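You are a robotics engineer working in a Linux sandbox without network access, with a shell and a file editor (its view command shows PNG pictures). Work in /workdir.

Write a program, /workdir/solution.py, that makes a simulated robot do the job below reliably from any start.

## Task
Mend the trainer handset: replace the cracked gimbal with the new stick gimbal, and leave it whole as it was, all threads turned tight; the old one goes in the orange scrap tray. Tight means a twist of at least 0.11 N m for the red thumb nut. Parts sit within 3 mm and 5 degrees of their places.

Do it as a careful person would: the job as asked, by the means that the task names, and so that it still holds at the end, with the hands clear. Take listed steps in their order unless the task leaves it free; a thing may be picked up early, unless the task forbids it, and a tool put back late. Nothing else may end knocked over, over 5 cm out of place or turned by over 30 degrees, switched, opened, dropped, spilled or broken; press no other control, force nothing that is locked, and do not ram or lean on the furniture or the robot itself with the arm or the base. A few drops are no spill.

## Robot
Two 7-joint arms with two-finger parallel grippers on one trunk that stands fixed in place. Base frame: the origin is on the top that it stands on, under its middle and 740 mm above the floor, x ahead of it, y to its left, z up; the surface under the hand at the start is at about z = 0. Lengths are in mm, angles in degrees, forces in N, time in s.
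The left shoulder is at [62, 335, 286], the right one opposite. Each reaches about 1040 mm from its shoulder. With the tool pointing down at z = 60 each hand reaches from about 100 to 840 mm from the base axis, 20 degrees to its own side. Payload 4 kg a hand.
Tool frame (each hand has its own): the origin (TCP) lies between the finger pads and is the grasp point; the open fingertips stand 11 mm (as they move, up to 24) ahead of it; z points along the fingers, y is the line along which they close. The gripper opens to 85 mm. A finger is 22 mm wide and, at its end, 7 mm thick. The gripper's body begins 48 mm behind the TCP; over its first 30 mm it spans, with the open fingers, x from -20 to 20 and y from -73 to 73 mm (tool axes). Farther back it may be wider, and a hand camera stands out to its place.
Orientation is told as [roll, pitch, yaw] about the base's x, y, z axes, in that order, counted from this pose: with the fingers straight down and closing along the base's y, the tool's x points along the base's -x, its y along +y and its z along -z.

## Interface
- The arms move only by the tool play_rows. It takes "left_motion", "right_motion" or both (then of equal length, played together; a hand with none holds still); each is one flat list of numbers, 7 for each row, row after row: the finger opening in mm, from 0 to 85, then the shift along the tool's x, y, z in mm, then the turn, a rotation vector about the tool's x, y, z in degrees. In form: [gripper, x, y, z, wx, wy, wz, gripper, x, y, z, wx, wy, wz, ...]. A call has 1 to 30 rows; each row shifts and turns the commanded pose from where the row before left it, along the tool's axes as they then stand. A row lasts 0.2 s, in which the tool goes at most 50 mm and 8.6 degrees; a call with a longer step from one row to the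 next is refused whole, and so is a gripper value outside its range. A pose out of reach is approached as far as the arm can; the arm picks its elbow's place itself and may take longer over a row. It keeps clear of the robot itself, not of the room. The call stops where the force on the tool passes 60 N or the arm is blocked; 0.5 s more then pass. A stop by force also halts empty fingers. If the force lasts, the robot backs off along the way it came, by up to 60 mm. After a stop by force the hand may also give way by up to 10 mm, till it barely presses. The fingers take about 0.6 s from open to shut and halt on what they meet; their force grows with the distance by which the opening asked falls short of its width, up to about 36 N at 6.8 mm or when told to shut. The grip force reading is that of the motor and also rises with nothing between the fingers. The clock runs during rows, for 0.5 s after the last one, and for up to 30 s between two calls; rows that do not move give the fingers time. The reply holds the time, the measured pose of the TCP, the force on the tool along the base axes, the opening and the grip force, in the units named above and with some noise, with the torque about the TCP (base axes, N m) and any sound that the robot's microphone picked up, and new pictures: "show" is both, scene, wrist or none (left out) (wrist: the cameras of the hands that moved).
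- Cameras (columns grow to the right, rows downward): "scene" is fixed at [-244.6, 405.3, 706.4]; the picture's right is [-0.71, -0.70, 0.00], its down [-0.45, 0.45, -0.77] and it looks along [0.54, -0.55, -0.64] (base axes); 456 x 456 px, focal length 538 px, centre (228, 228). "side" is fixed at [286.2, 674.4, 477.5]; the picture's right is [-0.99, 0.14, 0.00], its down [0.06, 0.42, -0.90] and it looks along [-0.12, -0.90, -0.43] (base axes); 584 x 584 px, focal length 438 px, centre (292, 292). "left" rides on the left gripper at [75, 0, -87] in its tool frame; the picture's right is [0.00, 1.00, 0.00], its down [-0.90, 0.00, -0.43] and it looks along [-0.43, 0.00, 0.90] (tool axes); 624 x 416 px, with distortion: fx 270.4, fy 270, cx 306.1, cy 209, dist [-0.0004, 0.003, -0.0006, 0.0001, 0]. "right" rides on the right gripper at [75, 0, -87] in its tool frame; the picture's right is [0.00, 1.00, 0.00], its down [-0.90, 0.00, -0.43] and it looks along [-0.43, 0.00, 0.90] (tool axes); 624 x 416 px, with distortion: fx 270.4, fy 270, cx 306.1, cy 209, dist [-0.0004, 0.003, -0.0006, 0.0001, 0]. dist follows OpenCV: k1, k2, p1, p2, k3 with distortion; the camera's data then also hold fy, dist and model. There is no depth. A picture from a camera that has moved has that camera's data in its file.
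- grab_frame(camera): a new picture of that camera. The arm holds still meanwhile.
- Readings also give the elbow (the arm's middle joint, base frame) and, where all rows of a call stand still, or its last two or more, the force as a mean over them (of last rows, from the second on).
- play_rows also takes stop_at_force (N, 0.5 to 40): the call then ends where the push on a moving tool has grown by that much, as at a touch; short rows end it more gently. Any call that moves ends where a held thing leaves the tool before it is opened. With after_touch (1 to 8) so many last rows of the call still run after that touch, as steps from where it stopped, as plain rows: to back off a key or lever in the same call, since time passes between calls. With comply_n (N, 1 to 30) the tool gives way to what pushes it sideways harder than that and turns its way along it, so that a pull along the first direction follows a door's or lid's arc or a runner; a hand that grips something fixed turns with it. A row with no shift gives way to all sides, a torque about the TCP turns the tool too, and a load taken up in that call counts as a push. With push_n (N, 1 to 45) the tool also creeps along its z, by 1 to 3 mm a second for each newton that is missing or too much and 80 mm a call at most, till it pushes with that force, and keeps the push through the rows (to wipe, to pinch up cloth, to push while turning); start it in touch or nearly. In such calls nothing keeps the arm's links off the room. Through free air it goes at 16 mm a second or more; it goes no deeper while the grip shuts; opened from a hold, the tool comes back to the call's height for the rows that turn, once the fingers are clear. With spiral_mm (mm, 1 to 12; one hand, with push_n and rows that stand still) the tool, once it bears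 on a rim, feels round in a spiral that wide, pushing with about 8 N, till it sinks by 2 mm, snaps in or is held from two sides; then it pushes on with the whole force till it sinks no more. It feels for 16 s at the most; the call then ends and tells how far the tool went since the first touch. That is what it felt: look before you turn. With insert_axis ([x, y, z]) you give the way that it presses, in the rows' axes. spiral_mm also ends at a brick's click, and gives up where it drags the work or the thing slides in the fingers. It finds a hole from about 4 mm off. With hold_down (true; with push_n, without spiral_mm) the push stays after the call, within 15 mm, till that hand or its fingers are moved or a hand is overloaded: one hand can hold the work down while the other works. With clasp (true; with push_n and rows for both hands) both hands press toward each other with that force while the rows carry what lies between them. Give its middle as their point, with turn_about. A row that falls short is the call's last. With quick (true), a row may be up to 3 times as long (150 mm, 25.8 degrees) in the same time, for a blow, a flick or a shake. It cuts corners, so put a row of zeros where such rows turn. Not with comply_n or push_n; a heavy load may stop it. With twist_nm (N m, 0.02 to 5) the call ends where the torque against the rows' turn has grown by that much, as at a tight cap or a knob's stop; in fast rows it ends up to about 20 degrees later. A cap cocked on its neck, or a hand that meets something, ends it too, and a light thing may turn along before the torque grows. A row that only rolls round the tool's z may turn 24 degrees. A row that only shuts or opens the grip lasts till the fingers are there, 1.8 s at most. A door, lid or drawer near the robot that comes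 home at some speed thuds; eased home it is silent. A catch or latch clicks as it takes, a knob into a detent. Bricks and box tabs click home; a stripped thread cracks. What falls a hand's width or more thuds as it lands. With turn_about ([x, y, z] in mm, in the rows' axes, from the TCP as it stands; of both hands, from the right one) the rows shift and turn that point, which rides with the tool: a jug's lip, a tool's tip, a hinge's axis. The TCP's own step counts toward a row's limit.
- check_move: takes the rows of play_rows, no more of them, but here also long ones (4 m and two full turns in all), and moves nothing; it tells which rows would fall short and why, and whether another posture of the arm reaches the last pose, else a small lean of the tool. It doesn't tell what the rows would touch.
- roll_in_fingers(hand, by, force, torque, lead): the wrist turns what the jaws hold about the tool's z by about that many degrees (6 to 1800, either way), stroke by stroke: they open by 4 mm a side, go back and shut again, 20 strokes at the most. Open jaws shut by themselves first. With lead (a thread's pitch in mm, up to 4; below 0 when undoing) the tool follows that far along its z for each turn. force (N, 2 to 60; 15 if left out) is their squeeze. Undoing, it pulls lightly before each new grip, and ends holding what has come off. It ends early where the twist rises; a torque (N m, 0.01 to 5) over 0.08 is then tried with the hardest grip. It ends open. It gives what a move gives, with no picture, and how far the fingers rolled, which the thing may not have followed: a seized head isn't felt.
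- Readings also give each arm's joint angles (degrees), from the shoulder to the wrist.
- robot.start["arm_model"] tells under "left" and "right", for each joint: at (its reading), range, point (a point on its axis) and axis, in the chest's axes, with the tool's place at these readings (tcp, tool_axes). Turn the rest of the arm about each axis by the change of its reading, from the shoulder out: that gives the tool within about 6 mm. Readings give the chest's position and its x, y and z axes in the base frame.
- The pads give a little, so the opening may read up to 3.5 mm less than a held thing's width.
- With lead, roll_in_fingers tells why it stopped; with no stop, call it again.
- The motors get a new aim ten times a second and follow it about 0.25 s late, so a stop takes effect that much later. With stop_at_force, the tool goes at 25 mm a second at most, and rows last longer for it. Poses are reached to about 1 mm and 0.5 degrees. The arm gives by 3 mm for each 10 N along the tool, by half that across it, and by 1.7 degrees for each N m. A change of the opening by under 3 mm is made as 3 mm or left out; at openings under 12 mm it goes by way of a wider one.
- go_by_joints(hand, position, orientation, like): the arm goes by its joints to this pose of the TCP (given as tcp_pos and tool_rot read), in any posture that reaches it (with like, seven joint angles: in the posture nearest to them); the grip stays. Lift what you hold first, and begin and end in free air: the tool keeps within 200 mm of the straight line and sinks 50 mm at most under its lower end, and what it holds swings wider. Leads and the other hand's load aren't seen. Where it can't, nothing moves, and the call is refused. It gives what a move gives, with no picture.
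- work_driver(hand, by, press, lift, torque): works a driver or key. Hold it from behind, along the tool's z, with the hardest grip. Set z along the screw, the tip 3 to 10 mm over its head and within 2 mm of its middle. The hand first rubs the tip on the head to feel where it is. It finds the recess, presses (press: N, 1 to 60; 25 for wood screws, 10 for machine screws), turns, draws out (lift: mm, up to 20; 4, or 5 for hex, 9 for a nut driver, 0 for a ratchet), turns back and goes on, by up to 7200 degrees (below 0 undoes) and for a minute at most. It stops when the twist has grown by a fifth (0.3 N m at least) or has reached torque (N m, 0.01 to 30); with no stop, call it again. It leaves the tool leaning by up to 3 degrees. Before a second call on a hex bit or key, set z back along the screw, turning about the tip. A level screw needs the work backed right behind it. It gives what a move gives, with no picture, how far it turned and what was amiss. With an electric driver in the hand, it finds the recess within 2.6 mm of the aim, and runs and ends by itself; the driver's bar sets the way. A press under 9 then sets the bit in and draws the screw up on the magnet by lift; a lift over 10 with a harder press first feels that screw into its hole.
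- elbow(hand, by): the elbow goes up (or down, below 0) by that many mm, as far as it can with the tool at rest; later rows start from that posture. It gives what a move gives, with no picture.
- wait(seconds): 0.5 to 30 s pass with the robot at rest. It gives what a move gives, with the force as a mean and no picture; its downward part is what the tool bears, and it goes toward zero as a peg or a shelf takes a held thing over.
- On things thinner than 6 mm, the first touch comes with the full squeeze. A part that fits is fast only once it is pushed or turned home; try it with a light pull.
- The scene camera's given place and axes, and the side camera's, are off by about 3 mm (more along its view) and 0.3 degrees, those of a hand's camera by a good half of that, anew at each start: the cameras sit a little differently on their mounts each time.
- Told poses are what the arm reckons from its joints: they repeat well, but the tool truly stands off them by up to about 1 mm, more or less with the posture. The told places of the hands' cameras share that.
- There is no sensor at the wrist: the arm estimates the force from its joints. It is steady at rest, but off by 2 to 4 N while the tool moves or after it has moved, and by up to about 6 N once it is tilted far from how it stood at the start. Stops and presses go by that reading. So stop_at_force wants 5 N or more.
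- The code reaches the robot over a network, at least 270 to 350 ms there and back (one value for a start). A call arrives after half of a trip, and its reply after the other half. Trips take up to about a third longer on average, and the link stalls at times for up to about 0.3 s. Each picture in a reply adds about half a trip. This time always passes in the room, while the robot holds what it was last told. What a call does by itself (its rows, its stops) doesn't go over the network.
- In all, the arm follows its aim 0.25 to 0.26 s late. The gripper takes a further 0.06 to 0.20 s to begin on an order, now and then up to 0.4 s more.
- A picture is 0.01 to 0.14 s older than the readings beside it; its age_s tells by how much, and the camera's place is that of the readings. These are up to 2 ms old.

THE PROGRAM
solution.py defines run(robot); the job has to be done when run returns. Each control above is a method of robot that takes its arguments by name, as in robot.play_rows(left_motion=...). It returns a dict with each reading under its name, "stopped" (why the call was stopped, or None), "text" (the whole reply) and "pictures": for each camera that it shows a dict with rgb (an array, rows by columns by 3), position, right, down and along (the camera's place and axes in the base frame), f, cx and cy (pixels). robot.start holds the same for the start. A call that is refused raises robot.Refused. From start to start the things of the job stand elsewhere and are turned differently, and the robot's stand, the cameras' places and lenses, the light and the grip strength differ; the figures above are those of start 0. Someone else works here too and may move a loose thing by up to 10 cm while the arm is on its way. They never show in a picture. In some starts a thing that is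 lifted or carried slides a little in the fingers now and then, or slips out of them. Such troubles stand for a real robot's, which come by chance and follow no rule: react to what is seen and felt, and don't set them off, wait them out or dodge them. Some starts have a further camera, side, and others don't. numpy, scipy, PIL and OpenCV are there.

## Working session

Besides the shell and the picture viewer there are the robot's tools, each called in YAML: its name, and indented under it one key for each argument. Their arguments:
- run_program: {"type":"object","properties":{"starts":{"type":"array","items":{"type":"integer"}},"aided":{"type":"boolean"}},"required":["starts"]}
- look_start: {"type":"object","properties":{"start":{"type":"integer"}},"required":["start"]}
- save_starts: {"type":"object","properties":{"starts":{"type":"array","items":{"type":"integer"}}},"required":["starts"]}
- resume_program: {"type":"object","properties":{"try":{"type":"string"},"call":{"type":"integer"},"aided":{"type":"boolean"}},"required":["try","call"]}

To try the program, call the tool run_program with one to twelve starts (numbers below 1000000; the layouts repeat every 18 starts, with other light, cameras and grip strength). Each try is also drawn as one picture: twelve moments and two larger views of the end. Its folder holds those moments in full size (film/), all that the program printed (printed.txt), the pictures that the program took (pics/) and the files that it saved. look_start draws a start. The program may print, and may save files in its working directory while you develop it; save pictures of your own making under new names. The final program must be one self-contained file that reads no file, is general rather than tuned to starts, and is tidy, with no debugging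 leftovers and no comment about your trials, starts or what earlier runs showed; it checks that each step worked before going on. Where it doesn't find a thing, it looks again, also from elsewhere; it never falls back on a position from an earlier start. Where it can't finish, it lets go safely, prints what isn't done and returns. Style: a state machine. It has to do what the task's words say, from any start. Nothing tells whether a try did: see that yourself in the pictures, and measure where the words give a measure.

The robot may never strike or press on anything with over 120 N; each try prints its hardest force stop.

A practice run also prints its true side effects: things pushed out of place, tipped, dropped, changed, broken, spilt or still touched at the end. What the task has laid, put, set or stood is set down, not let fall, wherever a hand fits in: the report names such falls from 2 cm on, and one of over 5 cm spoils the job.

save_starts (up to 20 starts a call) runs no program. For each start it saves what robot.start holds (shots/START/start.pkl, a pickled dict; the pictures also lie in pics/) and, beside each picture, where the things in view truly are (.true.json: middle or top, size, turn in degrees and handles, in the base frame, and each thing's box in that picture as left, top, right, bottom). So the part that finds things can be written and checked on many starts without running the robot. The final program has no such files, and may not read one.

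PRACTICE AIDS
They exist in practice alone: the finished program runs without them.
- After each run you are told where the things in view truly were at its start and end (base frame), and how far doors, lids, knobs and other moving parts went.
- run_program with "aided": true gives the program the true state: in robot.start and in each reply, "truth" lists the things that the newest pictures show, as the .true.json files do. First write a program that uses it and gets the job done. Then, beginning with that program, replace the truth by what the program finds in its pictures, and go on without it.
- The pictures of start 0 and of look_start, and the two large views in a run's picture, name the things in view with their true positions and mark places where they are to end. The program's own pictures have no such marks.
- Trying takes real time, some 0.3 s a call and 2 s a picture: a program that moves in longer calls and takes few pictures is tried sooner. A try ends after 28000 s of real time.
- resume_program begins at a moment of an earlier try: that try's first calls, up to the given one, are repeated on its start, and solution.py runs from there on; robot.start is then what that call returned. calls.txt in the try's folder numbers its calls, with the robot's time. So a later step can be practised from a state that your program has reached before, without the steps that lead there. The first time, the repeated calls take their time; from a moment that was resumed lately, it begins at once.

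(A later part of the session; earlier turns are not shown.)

View /workdir/dev/a.png

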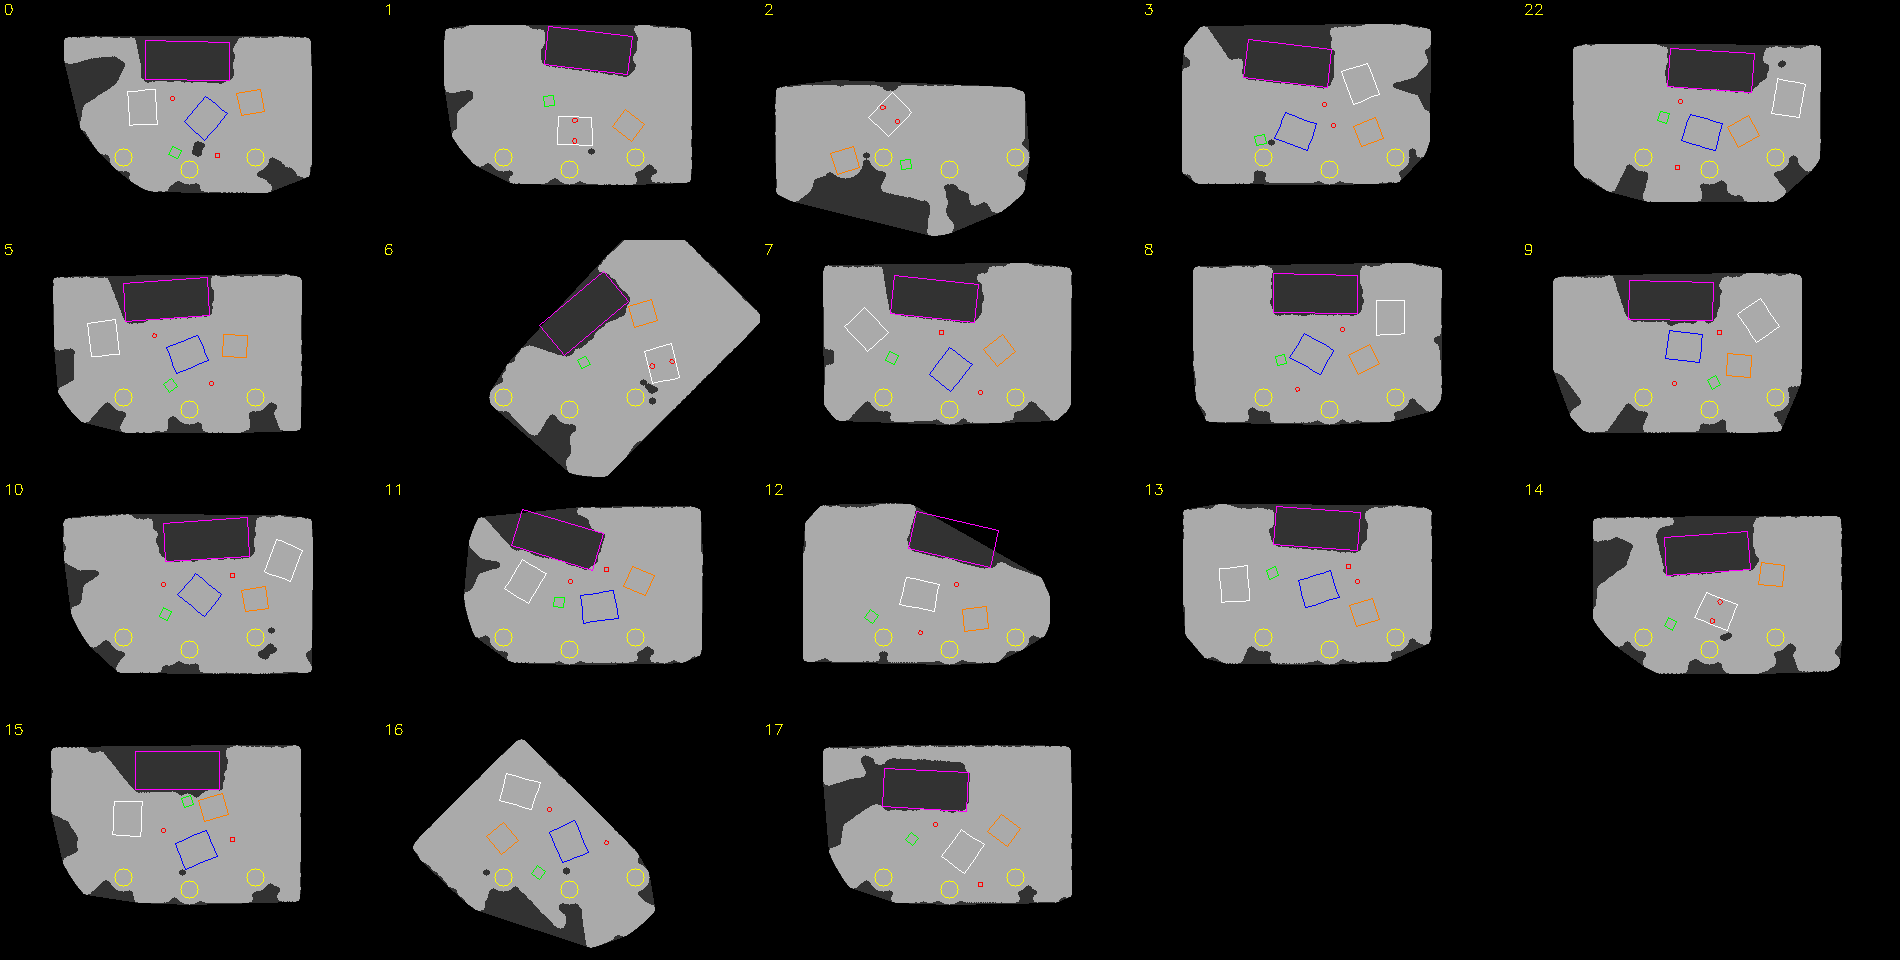

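```bash
cd /workdir; ls; wc -l src/*.py dev/*.py
```

```text
dev
pics
runs
shots
solution.py
src
start0
   21 src/00_head.py
  320 src/10_vision.py
   95 src/20_parts.py
  206 src/30_arm.py
  204 src/40_plan.py
    4 dev/build.py
   33 dev/dims.py
   36 dev/dims2.py
   14 dev/dist.py
   17 dev/e1.py
   20 dev/e2.py
    9 dev/e3.py
   30 dev/e4.py
   22 dev/e5.py
   26 dev/e6.py
   33 dev/e7.py
   57 dev/e8.py
   76 dev/lib0.py
   11 dev/mont.py
   13 dev/rect.py
   14 dev/sn.py
    1 dev/start0.py
   11 dev/summ.py
   12 dev/t_floor.py
   31 dev/t_plan.py
   10 dev/t_search.py
   17 dev/tables.py
   38 dev/v.py
   24 dev/x_survey.py
 1405 total
```

```bash
cd /workdir; cat src/00_head.py src/10_vision.py
```

```text
"""Mend the trainer handset: swap its cracked gimbal for the new one.

The job is a state machine (class Job). Every part is found by fitting its
edges to the hand cameras' pictures, is looked at again just before it is
gripped, and is measured in the fingers before it is fitted.
"""

import collections
import itertools
import math

import cv2
import numpy as np
from scipy.optimize import least_squares
from scipy.spatial.transform import Rotation


class Setback(Exception):
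    """A step did not come off; it may be tried again."""


# ---------------------------------------------------------------- geometry

TOOL_DOWN = np.diag([-1.0, 1.0, -1.0])
UP = np.array([0.0, 0.0, 1.0])


def wrap(angle, period=360.0):
    return (angle + period / 2) % period - period / 2


def rotation(vector):
    """Matrix of a rotation vector given in degrees."""
    return Rotation.from_rotvec(vector, degrees=True).as_matrix()


def about_z(angle):
    return rotation([0.0, 0.0, angle])


def turn_of(matrix):
    return Rotation.from_matrix(matrix).as_rotvec(degrees=True)


def heading(vector):
    return math.degrees(math.atan2(vector[1], vector[0]))


def flat(vector):
    return math.hypot(vector[0], vector[1])


class Pose:
    """A rigid frame: position p and axes R."""

    def __init__(self, p, R):
        self.p, self.R = np.array(p, float), np.array(R, float)

    @staticmethod
    def level(x, y, z, yaw):
        return Pose([x, y, z], about_z(yaw))

    def __matmul__(self, other):
        return Pose(self.p + self.R @ other.p, self.R @ other.R)

    def inverse(self):
        return Pose(-self.R.T @ self.p, self.R.T)

    def at(self, points):
        return np.asarray(points, float) @ self.R.T + self.p

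    def shifted(self, shift):
        return Pose(self.p + shift, self.R)

    def at_height(self, z):
        return Pose([self.p[0], self.p[1], z], self.R)

    def turned(self, angle):
        """The same place, turned about the vertical."""
        return Pose(self.p, about_z(angle) @ self.R)

    def nudged(self, change):
        """Shifted and turned along its own axes."""
        return self @ Pose(change[:3], rotation(change[3:]))

    @property
    def yaw(self):
        return heading([self.R[0, 0] + self.R[1, 1], self.R[1, 0] - self.R[0, 1]])

    @property
    def tilt(self):
        return math.degrees(math.acos(min(1.0, abs(self.R[2, 2]))))


# ---------------------------------------------------------------- pictures

RED, GREEN, BLUE, GREY, REDNESS = range(5)

# Half of the gripper's own outline in a hand camera (tangents), by opening.
GRIPPER_OUTLINE = {
    0: [(0, .06), (.05, .06), (.11, .12), (.13, .26), (.32, .29), (1.2, .95), (0, .95), (0, .3), (0, .2)],
    48: [(.185, .085), (.245, .085), (.31, .14), (.39, .26), (.60, .30), (1.2, .80), (.19, .95), (.215, .45), (.165, .22)],
    85: [(.335, .13), (.42, .13), (.52, .21), (.65, .35), (.89, .40), (1.2, .68), (.27, .95), (.44, .50), (.32, .27)],
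}
PALM_OUTLINE = [(0, .60), (.25, .60), (.40, .75), (.40, .95), (0, .95)]


class View:
    """A picture with its camera, and which of its pixels show the room."""

    def __init__(self, picture, opening=None, mount=np.zeros(6)):
        rgb = cv2.GaussianBlur(np.asarray(picture["rgb"], np.float32), (0, 0), 0.6)
        self.image = np.dstack([rgb, rgb.mean(axis=2)])
        axes = np.array([picture["right"], picture["down"], picture["along"]], float).T
        self.told = Pose(picture["position"], axes)
        self.camera = self.told.nudged(mount)
        self.focal = np.array([picture["f"], picture.get("fy", picture["f"])], float)
        self.centre = np.array([picture["cx"], picture["cy"]], float)
        self.dist = np.array(picture.get("dist", np.zeros(5)), float)
        self.clear = np.zeros(rgb.shape[:2], np.uint8)
        self.clear[3:-3, 3:-3] = 1
        if opening is not None:
            self.hide_gripper(opening)

    def hide_gripper(self, opening):
        table = np.array(list(GRIPPER_OUTLINE.values()))
        finger = np.apply_along_axis(lambda v: np.interp(opening, list(GRIPPER_OUTLINE), v), 0, table)
        for outline in (finger, np.array(PALM_OUTLINE)):
            for side in (-1, 1):
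                corners = outline * [side, 1] * self.focal + self.centre
                cv2.fillPoly(self.clear, [np.round(corners).astype(np.int32)], 0)

    def hide(self, points):
        """Leave out what lies behind the convex body spanned by these points."""
        pixels = self.project(points)
        if pixels.min() > -9000:
            cv2.fillPoly(self.clear, [cv2.convexHull(np.round(pixels).astype(np.int32))], 0)

    def project(self, points, camera=None):
        camera = camera or self.camera
        local = (np.asarray(points, float) - camera.p) @ camera.R
        depth = np.maximum(local[..., 2], 1.0)
        x, y = local[..., 0] / depth, local[..., 1] / depth
        r2 = x * x + y * y
        k1, k2, p1, p2, k3 = self.dist
        gain = 1 + r2 * (k1 + r2 * (k2 + r2 * k3))
        u = x * gain + 2 * p1 * x * y + p2 * (r2 + 2 * x * x)
        v = y * gain + p1 * (r2 + 2 * y * y) + 2 * p2 * x * y
        pixels = np.stack([u, v], axis=-1) * self.focal + self.centre
        pixels[(local[..., 2] < 20) | (r2 > 4)] = -9999
        return pixels

    def sample(self, pixels):
        """Colours at these pixels, and whether each is in clear view."""
        grid = np.asarray(pixels, np.float32).reshape(len(pixels), -1, 2)
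        colours = cv2.remap(self.image, grid, None, cv2.INTER_LINEAR)
        seen = cv2.remap(self.clear, grid, None, cv2.INTER_NEAREST) > 0
        colours = np.dstack([colours, np.maximum(100 + colours[..., RED] - 1.1 * colours[..., GREEN], 0)])
        return colours.reshape(pixels.shape[:-1] + (5,)), seen.reshape(pixels.shape[:-1])

    def from_above(self, xs, ys, z):
        """The picture as a map of the level z: rows follow x, columns y."""
        x, y = np.meshgrid(xs, ys, indexing="ij")
        return self.sample(self.project(np.stack([x, y, np.full(x.shape, z)], axis=-1)))


# ---------------------------------------------------------------- shapes

ALWAYS, FAR, NEAR = 0, -1, 1


def circle(x, y, radius, count):
    angles = (np.arange(count) + 0.5) * 2 * np.pi / count
    outward = np.stack([np.cos(angles), np.sin(angles)], axis=1)
    return np.array([x, y]) + radius * outward, outward


def sides(corners, inset, count):
    """Points along a counter-clockwise polygon, away from its corners."""
    points, outward = [], []
    corners = np.array(corners, float)
    for a, b in zip(corners, np.roll(corners, -1, axis=0)):
        length = np.linalg.norm(b - a)
        along = (b - a) / length
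        points += [a + along * s for s in np.linspace(inset, length - inset, count)]
        outward += [[along[1], -along[0]]] * count
    return np.array(points), np.array(outward)


def box(x, y, half_x, half_y, inset, count):
    return sides([(x - half_x, y - half_y), (x + half_x, y - half_y),
                  (x + half_x, y + half_y), (x - half_x, y + half_y)], inset, count)


def edge(outline, z, channel, dark_inside=True, when=ALWAYS):
    """Rows of [point, outward direction, colour channel, contrast sign, visibility].

    A solid's top edge stands out on its FAR side, its foot on its NEAR side.
    """
    points, outward = outline
    rest = np.tile([0, channel, 1 if dark_inside else -1, when], (len(points), 1))
    return np.column_stack([points, np.full(len(points), z), outward, rest])


class Shape:
    """The edges by which a part is known, in the part's own frame."""

    def __init__(self, period, *edges):
        rows = np.vstack(edges)
        self.period = period
        self.points, self.outward = rows[:, :3], rows[:, 3:6]
        self.channel, self.sign, self.when = rows[:, 6].astype(int), rows[:, 7], rows[:, 8]
        self.radius = np.hypot(rows[:, 0], rows[:, 1]).max()


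Match = collections.namedtuple("Match", "view points pixels normals found")
Fit = collections.namedtuple("Fit", "pose score seen")


def match_edges(view, shape, pose, reach):
    """Look for each visible edge point within reach pixels across the edge."""
    points, outward = pose.at(shape.points), shape.outward @ pose.R.T
    facing = np.sign(np.sum((view.camera.p - points) * outward, axis=1))
    pixels = view.project(points)
    tangent = view.project(points + np.cross(pose.R[:, 2], outward)) - pixels
    normals = np.stack([tangent[:, 1], -tangent[:, 0]], axis=1)
    normals /= np.linalg.norm(normals, axis=1, keepdims=True) + 1e-9
    normals *= np.sign(np.sum(normals * (view.project(points + outward) - pixels), axis=1))[:, None]
    steps = np.arange(-reach - 1.5, reach + 1.6, 0.5)
    colours, seen = view.sample(pixels[:, None] + steps[None, :, None] * normals[:, None])
    index = np.arange(len(points))
    values = colours[index, :, shape.channel]
    slope = (values[:, 4:] - values[:, :-4]) * shape.sign[:, None]
    slope *= seen[:, 4:] & seen[:, :-4]
    contrast = slope / (values[:, 4:] + values[:, :-4] + 30)
    inner, offsets = slope[:, 1:-1], steps[3:-3]
    peak = (inner >= slope[:, :-2]) & (inner > slope[:, 2:]) & (inner > 4) & (contrast[:, 1:-1] > 0.035)
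    merit = peak * np.sqrt(np.abs(contrast[:, 1:-1])) * np.exp(-0.5 * (offsets / reach) ** 2)
    best = merit.argmax(axis=1)
    a, b, c = (slope[index, best + k] for k in range(3))
    offset = offsets[best] + 0.25 * (a - c) / np.minimum(a - 2 * b + c, -1e-6)
    middle = len(steps) // 2
    visible = seen[:, middle - 3:middle + 4].all(axis=1) & (shape.when * facing >= 0)
    found = merit[index, best] > 0
    pixels = pixels + (offset * found)[:, None] * normals
    return Match(view, shape.points[visible], pixels[visible], normals[visible], found[visible])


def edge_errors(match, pose, camera=None):
    if not match.found.any():
        return np.zeros(0)
    gaps = match.view.project(pose.at(match.points), camera) - match.pixels
    return np.sum(gaps * match.normals, axis=1)[match.found]


def solve(errors, start, spread, scale):
    """Robust least squares, each unknown held to zero by its spread."""
    x = np.array(start, float)
    free = np.flatnonzero(spread)
    for _ in range(3):
        now = errors(x)
        slopes = np.array([(errors(x + 0.01 * np.eye(len(x))[i]) - now) / 0.01 for i in free])
        weighted = slopes / (1 + (now / scale) ** 2) ** 2
        prior = 1 / np.asarray(spread, float)[free] ** 2
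        x[free] -= np.linalg.solve(weighted @ slopes.T + np.diag(prior), weighted @ now + prior * x[free])
    return x


ON_TABLE = (30, 30, 0, 0, 0, 30)


def fit(views, shape, guess, spread=ON_TABLE, reaches=(7, 4, 2.5, 2)):
    """The pose near the guess at which the shape's edges lie on the pictures' edges."""
    change = np.zeros(6)
    for reach in reaches:
        matches = [match_edges(view, shape, guess.nudged(change), reach) for view in views]
        change = solve(lambda x: np.concatenate([edge_errors(m, guess.nudged(x)) for m in matches]),
                       change, spread, reach / 2)
    pose = guess.nudged(change)
    matches = [match_edges(view, shape, pose, 2) for view in views]
    hits = sum(np.sum(np.abs(edge_errors(m, pose)) < 1.0) for m in matches)
    visible = sum(len(m.points) for m in matches)
    expected = np.sum(np.where(shape.when == ALWAYS, 1, 0.5))
    return Fit(pose, hits / max(visible, 0.4 * expected), visible / expected)


def edge_strengths(view, xs, ys, z, channel, bins):
    """For each edge direction, how well each cell of the level z shows such an edge."""
    colours, seen = view.from_above(xs, ys, z)
    values = np.ascontiguousarray(colours[..., channel])
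    scale = cv2.erode(seen.astype(np.uint8), np.ones((3, 3))) / (cv2.blur(values, (3, 3)) + 20)
    along_x, along_y = (cv2.Sobel(values, -1, *order) * scale / 8 for order in ((0, 1), (1, 0)))
    size = np.hypot(along_x, along_y) + 1e-6
    strengths = []
    for angle in np.arange(bins) * 2 * np.pi / bins:
        agreement = (along_x * math.cos(angle) + along_y * math.sin(angle)) / size
        strength = np.maximum(agreement, 0) ** 8 * size ** 2 / (size ** 2 + 0.02 ** 2)
        strengths.append(cv2.GaussianBlur(strength.astype(np.float32), (0, 0), 0.8))
    return strengths


def search(view, shape, low, high, z=0.0, near_yaw=0.0, count=5, cell=2.5, bins=16):
    """Fits of a level shape whose origin lies between the corners low and high, best first."""
    pad = int(shape.radius / cell) + 2
    xs, ys = (np.arange(a - pad * cell, b + (pad + 1) * cell, cell) for a, b in zip(low, high))
    rows, columns = len(xs) - 2 * pad, len(ys) - 2 * pad
    chosen = np.random.default_rng(0).permutation(len(shape.points))[:90]
    layers = {key: edge_strengths(view, xs, ys, z + key[0], key[1], bins)
              for key in set(zip(shape.points[chosen, 2], shape.channel[chosen]))}
    best, best_yaw = np.zeros((2, rows, columns), np.float32)
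    for yaw in near_yaw + np.arange(-shape.period / 2, shape.period / 2 + 1, 4.0 if shape.radius > 40 else 10.0):
        total = np.zeros((rows, columns), np.float32)
        cells = np.round(shape.points @ about_z(yaw).T / cell).astype(int) + pad
        for k in chosen:
            direction = round((heading(shape.outward[k] * shape.sign[k]) + yaw) * bins / 360) % bins
            i, j = cells[k, :2]
            total += layers[shape.points[k, 2], shape.channel[k]][direction][i:i + rows, j:j + columns]
        best_yaw[total > best] = yaw
        best = np.maximum(best, total)
    fits = []
    for _ in range(count):
        i, j = np.unravel_index(best.argmax(), best.shape)
        guess = Pose.level(xs[i + pad], ys[j + pad], z, best_yaw[i, j])
        fits.append(fit([view], shape, guess, reaches=(4, 3, 2)))
        cv2.circle(best, (int(j), int(i)), int(15 / cell), 0, -1)
    return sorted(fits, key=lambda f: -f.score)


def calibrate(views, shape, guess):
    """How a hand camera truly sits on its mount, from views of one part from all round."""
    x = np.zeros(12)
    for reach in (6, 3, 2, 2):
        for view in views:
            view.camera = view.told.nudged(x[6:])
        matches = [match_edges(view, shape, guess.nudged(x[:6]), reach) for view in views]
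        x = solve(lambda v: np.concatenate([edge_errors(m, guess.nudged(v[:6]), m.view.told.nudged(v[6:]))
                                            for m in matches]),
                  x, ON_TABLE + (3, 3, 5, 0.3, 0.3, 0.3), reach / 2)
    for view in views:
        view.camera = view.told.nudged(x[6:])
    return x[6:], guess.nudged(x[:6])
```

```bash
cd /workdir; cat src/20_parts.py src/30_arm.py
```

```text
# ---------------------------------------------------------------- the parts
# The handset's frame stands on the table under the faceplate's lug, with x
# toward a gimbal and y toward the aerial. The faceplate shares that frame.
# A gimbal's or a nut's frame is in the middle of its underside.

POCKET_X, POCKET_Z, POCKET_DEPTH = 47.0, 14.0, 8.0
STUD_Y, STUD_TOP = 51.0, 54.0
PLATE_UNDERSIDE, PLATE_TOP = 38.0, 41.0
THREAD_TOP, PITCH = 46.0, 0.8
TRAY_FLOOR = 4.0
SHELL = [(-87.6, -69.8), (87.6, -69.8), (83.5, 69.8), (-83.5, 69.8)]


def dial_edges(x, z):
    """A gimbal's white disc and the top of its red stick."""
    return [edge(circle(x, 0, 15.65, 24), z + 24, GREY, False),
            edge(circle(x, 0, 4.9, 12), z + 51.5, REDNESS, False, FAR)]


def open_body(empty_side=0):
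    """The handset without its faceplate; the pocket on one side may be empty."""
    edges = [edge(sides(SHELL, 22, 14), PLATE_UNDERSIDE, RED, True, FAR), edge(box(0, 0, 14.5, 36.3, 3, 8), 14.5, BLUE)]
    for side in (-1, 1):
        x = side * POCKET_X
        if side == empty_side:
            edges += [edge(box(x, 0, 27.3, 27.3, 4, 6), 21.6, BLUE, True, FAR),
                      edge(box(x, 0, 24.5, 24.5, 4, 6), 21.6, BLUE, False, NEAR),
                      edge(box(x, 0, 24.5, 24.5, 4, 6), POCKET_Z, BLUE, False, FAR)]
        else:
            edges += dial_edges(x, POCKET_Z)
    return Shape(180, *edges)


PLATE = Shape(
    360, edge(circle(-POCKET_X, 0, 23.3, 32), PLATE_TOP, GREY), edge(circle(POCKET_X, 0, 23.3, 32), PLATE_TOP, GREY),
    edge(box(-48, -52, 21.9, 5.9, 2, 6), PLATE_TOP, RED), edge(box(48.1, 50, 15.15, 7.9, 2, 4), PLATE_TOP, GREY),
    edge(box(0, 0, 5.6, 13.1, 3, 4), 58, GREY, True, FAR), edge(box(0, 0, 5.6, 13.1, 3, 4), PLATE_TOP, GREY, True, NEAR))
DIAL = Shape(0, *dial_edges(0, 0))
GIMBAL = Shape(
    90, *dial_edges(0, 0), edge(box(0, 0, 23.55, 23.55, 4, 8), 23.2, GREY, True, FAR),
    edge(box(0, 0, 23.55, 23.55, 4, 8), 0, GREY, True, NEAR), edge(circle(0, 0, 5.6, 12), 24, GREY, True, NEAR))
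NUT = Shape(0, edge(circle(0, 0, 10.7, 36), 14, REDNESS, False, FAR),
            edge(circle(0, 0, 10.7, 36), 4, REDNESS, False, NEAR))
TRAY = Shape(180, edge(box(0, 0, 60.5, 55.3, 12, 10), 29, REDNESS, False, FAR),
             edge(box(0, 0, 58.8, 52.5, 12, 10), 0, REDNESS, False, NEAR))

# Where the fingertips go on a part, the ways the hand may face, and the jaws' openings.
Grasp = collections.namedtuple("Grasp", "z yaws width opening")
BY_LUG = Grasp(44.0, (90, 270), 12.0, 32.0)
BY_SIDES = Grasp(12.0, (0, 90, 180, 270), 48.0, 62.0)
BY_KNURL = Grasp(2.8, range(0, 360, 30), 22.0, 32.0)


class Part:
    """A thing on the table, and where it was last seen."""

    def __init__(self, name, shape, grasp, outline, underside, top):
        self.name, self.shape, self.grasp = name, shape, grasp
        self.underside, self.top = underside, top
        self.hull = np.array([(x, y, z) for x, y in outline for z in (underside, top)])
        self.radius = np.hypot(*np.transpose(outline)).max()
        self.pose = None
        self.seat = None    # the part that it is fitted to or lies in

    def hold(self, yaw, lean=0.0):
        """The hand's pose, in the part's frame, for a grasp."""
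        tips = [0, 0, self.grasp.z + 11 * math.sin(math.radians(abs(lean)))]
        return Pose(tips, about_z(yaw) @ rotation([0, lean, 0])).nudged([0, 0, fingertip(self.grasp.width), 0, 0, 0])

    def on_table(self, x, y, yaw):
        return Pose.level(x, y, -self.underside, yaw)


def make_gimbal(name):
    return Part(name, GIMBAL, BY_SIDES, box(0, 0, 24, 24, 0, 2)[0], 0.0, 52.0)


def make_nut():
    return Part("thumb nut", NUT, BY_KNURL, circle(0, 0, 12, 8)[0], 0.0, 14.0)


def damage(view, gimbal):
    """How much of a gimbal's white disc is marked by cracks or the red cross."""
    rings = np.array([np.column_stack([circle(0, 0, radius, 72)[0], np.full(72, 24.0)]) for radius in range(8, 14)])
    points = gimbal.at(rings)
    colours, seen = view.sample(view.project(points))
    stick = view.project(gimbal.at([[0, 0, z] for z in range(26, 54, 2)]))
    stick_radius = 7.5 * view.focal[0] / np.linalg.norm(view.camera.p - gimbal.at([0, 0, 52]))
    seen &= np.linalg.norm(view.project(points)[:, :, None] - stick, axis=3).min(axis=2) > stick_radius
    green = colours[..., GREEN]
    beside = np.minimum(np.roll(green, 4, axis=1), np.roll(green, -4, axis=1))
    marked = (green < 0.85 * beside) | (colours[..., REDNESS] > np.median(colours[..., REDNESS]) + 25)
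    return np.sum(marked & seen) / max(np.sum(seen), 100)


# ---------------------------------------------------------------- arms
# A hand's pose has its z axis up when the fingers point down. The camera
# rides on its -x side, and the fingers close along y.

HOVER = 150.0        # TCP height for moves among the parts
HIGH = 340.0         # TCP height for moves over everything on the table
MAX_TWIST = 160.0    # of the last joint, either way
MIN_REACH = 252.0    # from shoulder to wrist, with the elbow nearly folded
ROLL_STEP = 12.0     # degrees a row at which the last joint keeps up
STOWED = (-3.0, 50.0, 100.0)   # shoulder, elbow and wrist angle of an idle arm

# Balls (x, y, z, radius) that fill the hand, and the mast as capsules.
HAND_BALLS = np.array([
    (0, 30, 0, 18), (0, -30, 0, 18), (0, 45, 55, 28), (0, -45, 55, 28), (0, 0, 105, 42), (42, 0, 105, 26),
    (-80, 0, 98, 22), (-58, 28, 152, 22), (-58, -28, 152, 22), (0, 0, 170, 48), (0, 0, 240, 48), (0, 0, 310, 52)], float)
MAST = [((0, 0, 0), (0, 0, 40), 52), ((-90, 0, 95), (60, 0, 95), 30), ((0, 0, 100), (-170, 0, 800), 25),
        ((-150, 0, 800), (-150, 0, 900), 70)]


def fingertip(opening):
    """How far the fingertips stand ahead of the TCP."""
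    return float(np.interp(opening, [0, 12, 22, 35, 48, 60, 85], [24.4, 24.7, 24.5, 23.3, 21.6, 19.2, 11.3]))


def gap_to(balls, capsules):
    gap = np.inf
    for a, b, radius in capsules:
        a, span = np.asarray(a, float), np.subtract(b, a)
        share = np.clip((balls[:, :3] - a) @ span / (span @ span), 0, 1)
        distance = np.linalg.norm(balls[:, :3] - a - share[:, None] * span, axis=1)
        gap = min(gap, np.min(distance - balls[:, 3]) - radius)
    return gap


class Arm:
    """One arm: its geometry, its latest readings and its moves."""

    def __init__(self, robot, hand, readings):
        self.robot, self.hand, self.readings = robot, hand, readings
        self.side = 1 if hand == "left" else -1
        model = robot.start["arm_model"][hand]
        chest = Pose(robot.start["chest position"], np.transpose(robot.start["chest axes"]))
        self.zero, self.pivots = np.array(model["at"]), chest.at(model["point"])
        self.axes = np.array(model["axis"]) @ chest.R.T
        self.axes /= np.linalg.norm(self.axes, axis=1, keepdims=True)
        self.at_zero = chest @ Pose(model["tcp"], np.transpose(model["tool_axes"]) @ TOOL_DOWN)
        self.shoulder = np.array([*self.pivots[0, :2], self.pivots[1, 2]])
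        chain = [self.pivots[1], self.pivots[3], self.pivots[5], self.at_zero.p]
        self.upper, self.fore, self.wrist_back = np.linalg.norm(np.diff(chain, axis=0), axis=1)
        self.home = self.pose
        self.stow_joints = np.array([-self.side * self.azimuth(self.home), STOWED[0], 0, STOWED[1], 0, STOWED[2], 0])
        self.stowed = False
        self.grip = float(np.clip(self.opening, 0, 85))
        self.mount = np.zeros(6)

    # readings

    @property
    def pose(self):
        turn = Rotation.from_euler("xyz", self.readings[self.hand + "_tool_rot"], degrees=True)
        return Pose(self.readings[self.hand + "_tcp_pos"], turn.as_matrix())

    @property
    def opening(self):
        return self.readings[self.hand + "_grip_width"]

    @property
    def joints(self):
        return np.array(self.readings[self.hand + "_joint angles"])

    def note(self, reply):
        self.readings.update(reply)
        return reply

    def look(self):
        reply = self.note(self.robot.grab_frame(camera=self.hand))
        return View(reply["pictures"][self.hand], self.opening, self.mount)

    # geometry

    def forward(self, joints):
        """The hand's pose, and where the shoulder, elbow and wrist are."""
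        frame, pivots = Pose(np.zeros(3), np.eye(3)), []
        for pivot, turn in zip(self.pivots, rotation(self.axes * (joints - self.zero)[:, None])):
            pivots.append(frame.at(pivot))
            frame = frame @ Pose(pivot - turn @ pivot, turn)
        return frame @ self.at_zero, pivots[1::2]

    def wrist(self, pose):
        return pose.p + self.wrist_back * pose.R[:, 2]

    def azimuth(self, pose):
        return heading(self.wrist(pose) - self.shoulder)

    def twist(self, pose):
        """The hand's yaw against the arm; zero with the camera on the far side."""
        return wrap(pose.yaw - self.azimuth(pose) - 180)

    def facing(self, point, twist=0.0):
        """The hand straight down at a point, with this twist."""
        return Pose.level(*point, heading(np.subtract(point, self.shoulder)) + 180 + twist)

    def elbow(self, pose, swivel=0.0):
        """The elbow for this pose, swung that far from its highest; None out of reach."""
        line = self.wrist(pose) - self.shoulder
        length = np.linalg.norm(line)
        if not MIN_REACH < length < self.upper + self.fore - 12 or flat(line) < 120:
            return None
        line /= length
        along = (self.upper ** 2 - self.fore ** 2 + length ** 2) / (2 * length)
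        lift = rotation(swivel * line) @ (UP - line * line[2])
        return self.shoulder + along * line + math.sqrt(self.upper ** 2 - along ** 2) * lift / np.linalg.norm(lift)

    def posture(self, pose):
        """Joint angles for a pose, with the elbow at its highest."""
        def errors(joints):
            reached = self.forward(joints)[0]
            return np.r_[reached.p - pose.p, 4 * turn_of(reached.R @ pose.R.T), joints[2]]
        guess = [-self.side * self.azimuth(pose), 35, 0, 100, 0, 45, -self.side * self.twist(pose)]
        return least_squares(errors, guess).x

    def stowed_capsules(self):
        hand, (shoulder, elbow, wrist) = self.forward(self.stow_joints)
        return [(self.shoulder * [1, 1, 0], shoulder, 52), (shoulder, elbow, 52), (elbow, wrist, 48),
                (wrist, hand.p, 75)]

    # moves

    def play(self, poses, **options):
        """Move through these poses, one a row; tells why it stopped, if it did."""
        rows, last = [], self.pose
        for pose in poses:
            step = last.inverse() @ pose
            rows.append([self.grip, *(TOOL_DOWN @ step.p), *(TOOL_DOWN @ turn_of(step.R))])
            last = pose
        for first in range(0, len(rows), 30):
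            motion = [float(value) for row in rows[first:first + 30] for value in row]
            reply = self.note(self.robot.play_rows(**{self.hand + "_motion": motion}, **options))
            if reply["stopped"]:
                return reply["stopped"]
        return None

    def line_to(self, goal, step, start=None, bend=0.0):
        """Poses along a line, turning the way that keeps the last joint in range.

        With bend 1 the line becomes an arc round the arm's base.
        """
        start = start or self.pose
        turn = self.twist(goal) - self.twist(start) + wrap(self.azimuth(goal) - self.azimuth(start))
        lean = turn_of(start.turned(turn).R.T @ goal.R)
        first, last = (complex(*(pose.p - self.shoulder)[:2]) for pose in (start, goal))
        rows = math.ceil(max(np.linalg.norm(goal.p - start.p) / step, math.hypot(turn, *lean) / 7, 1))
        poses = []
        for share in np.arange(1, rows + 1) / rows:
            bulge = bend * (first * (last / first) ** share - first - share * (last - first))
            poses.append(Pose(start.p + share * (goal.p - start.p) + [bulge.real, bulge.imag, 0],
                              start.turned(share * turn).R @ rotation(share * lean)))
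        return poses

    def glide(self, goal, step=30.0, bend=0.0):
        stopped = self.play(self.line_to(goal, step, bend=bend))
        if stopped:
            raise Setback(f"the {self.hand} hand was stopped: {stopped}")
        if np.linalg.norm(self.pose.p - goal.p) > 6:
            raise Setback(f"the {self.hand} hand fell short")

    def settle(self, goal, step=15.0):
        """Glide, then take out what is left of the error."""
        for _ in range(3):
            self.glide(goal, step)
            if np.linalg.norm(self.pose.p - goal.p) < 0.35 and np.linalg.norm(turn_of(self.pose.R @ goal.R.T)) < 0.3:
                break

    def feel(self, goal, step, force):
        """Go toward the goal until the hand meets something; tells whether it did."""
        return bool(self.play(self.line_to(goal, step), stop_at_force=force))

    def roll(self, start, angle, climb=0.0, step=ROLL_STEP, **options):
        """Turn about the vertical from this pose; tells how far it got, and why it stopped."""
        rows = math.ceil(abs(angle) / step)
        stopped = self.play([start.turned(share * angle).shifted(share * climb * UP)
                             for share in np.arange(1, rows + 1) / rows], **options)
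        return self.twist(self.pose) - self.twist(start), stopped

        self.grip = float(opening)
        self.note(self.robot.play_rows(**{self.hand + "_motion": [self.grip] + [0.0] * 6}))

    def rise(self, height):
        if self.pose.p[2] < height - 5:
            self.glide(self.pose.at_height(height))

    def swing(self, joints):
        """Go to a posture by the joints."""
        goal = self.forward(joints)[0]
        angles = Rotation.from_matrix(goal.R).as_euler("xyz", degrees=True)
        try:
            reply = self.note(self.robot.go_by_joints(
                hand=self.hand, position=goal.p.tolist(), orientation=angles.tolist(), like=joints.tolist()))
        except self.robot.Refused as refusal:
            raise Setback(f"the {self.hand} arm has no way there: {refusal}")
        self.stowed = False
        if reply["stopped"]:
            raise Setback(f"the {self.hand} arm was stopped: {reply['stopped']}")
```

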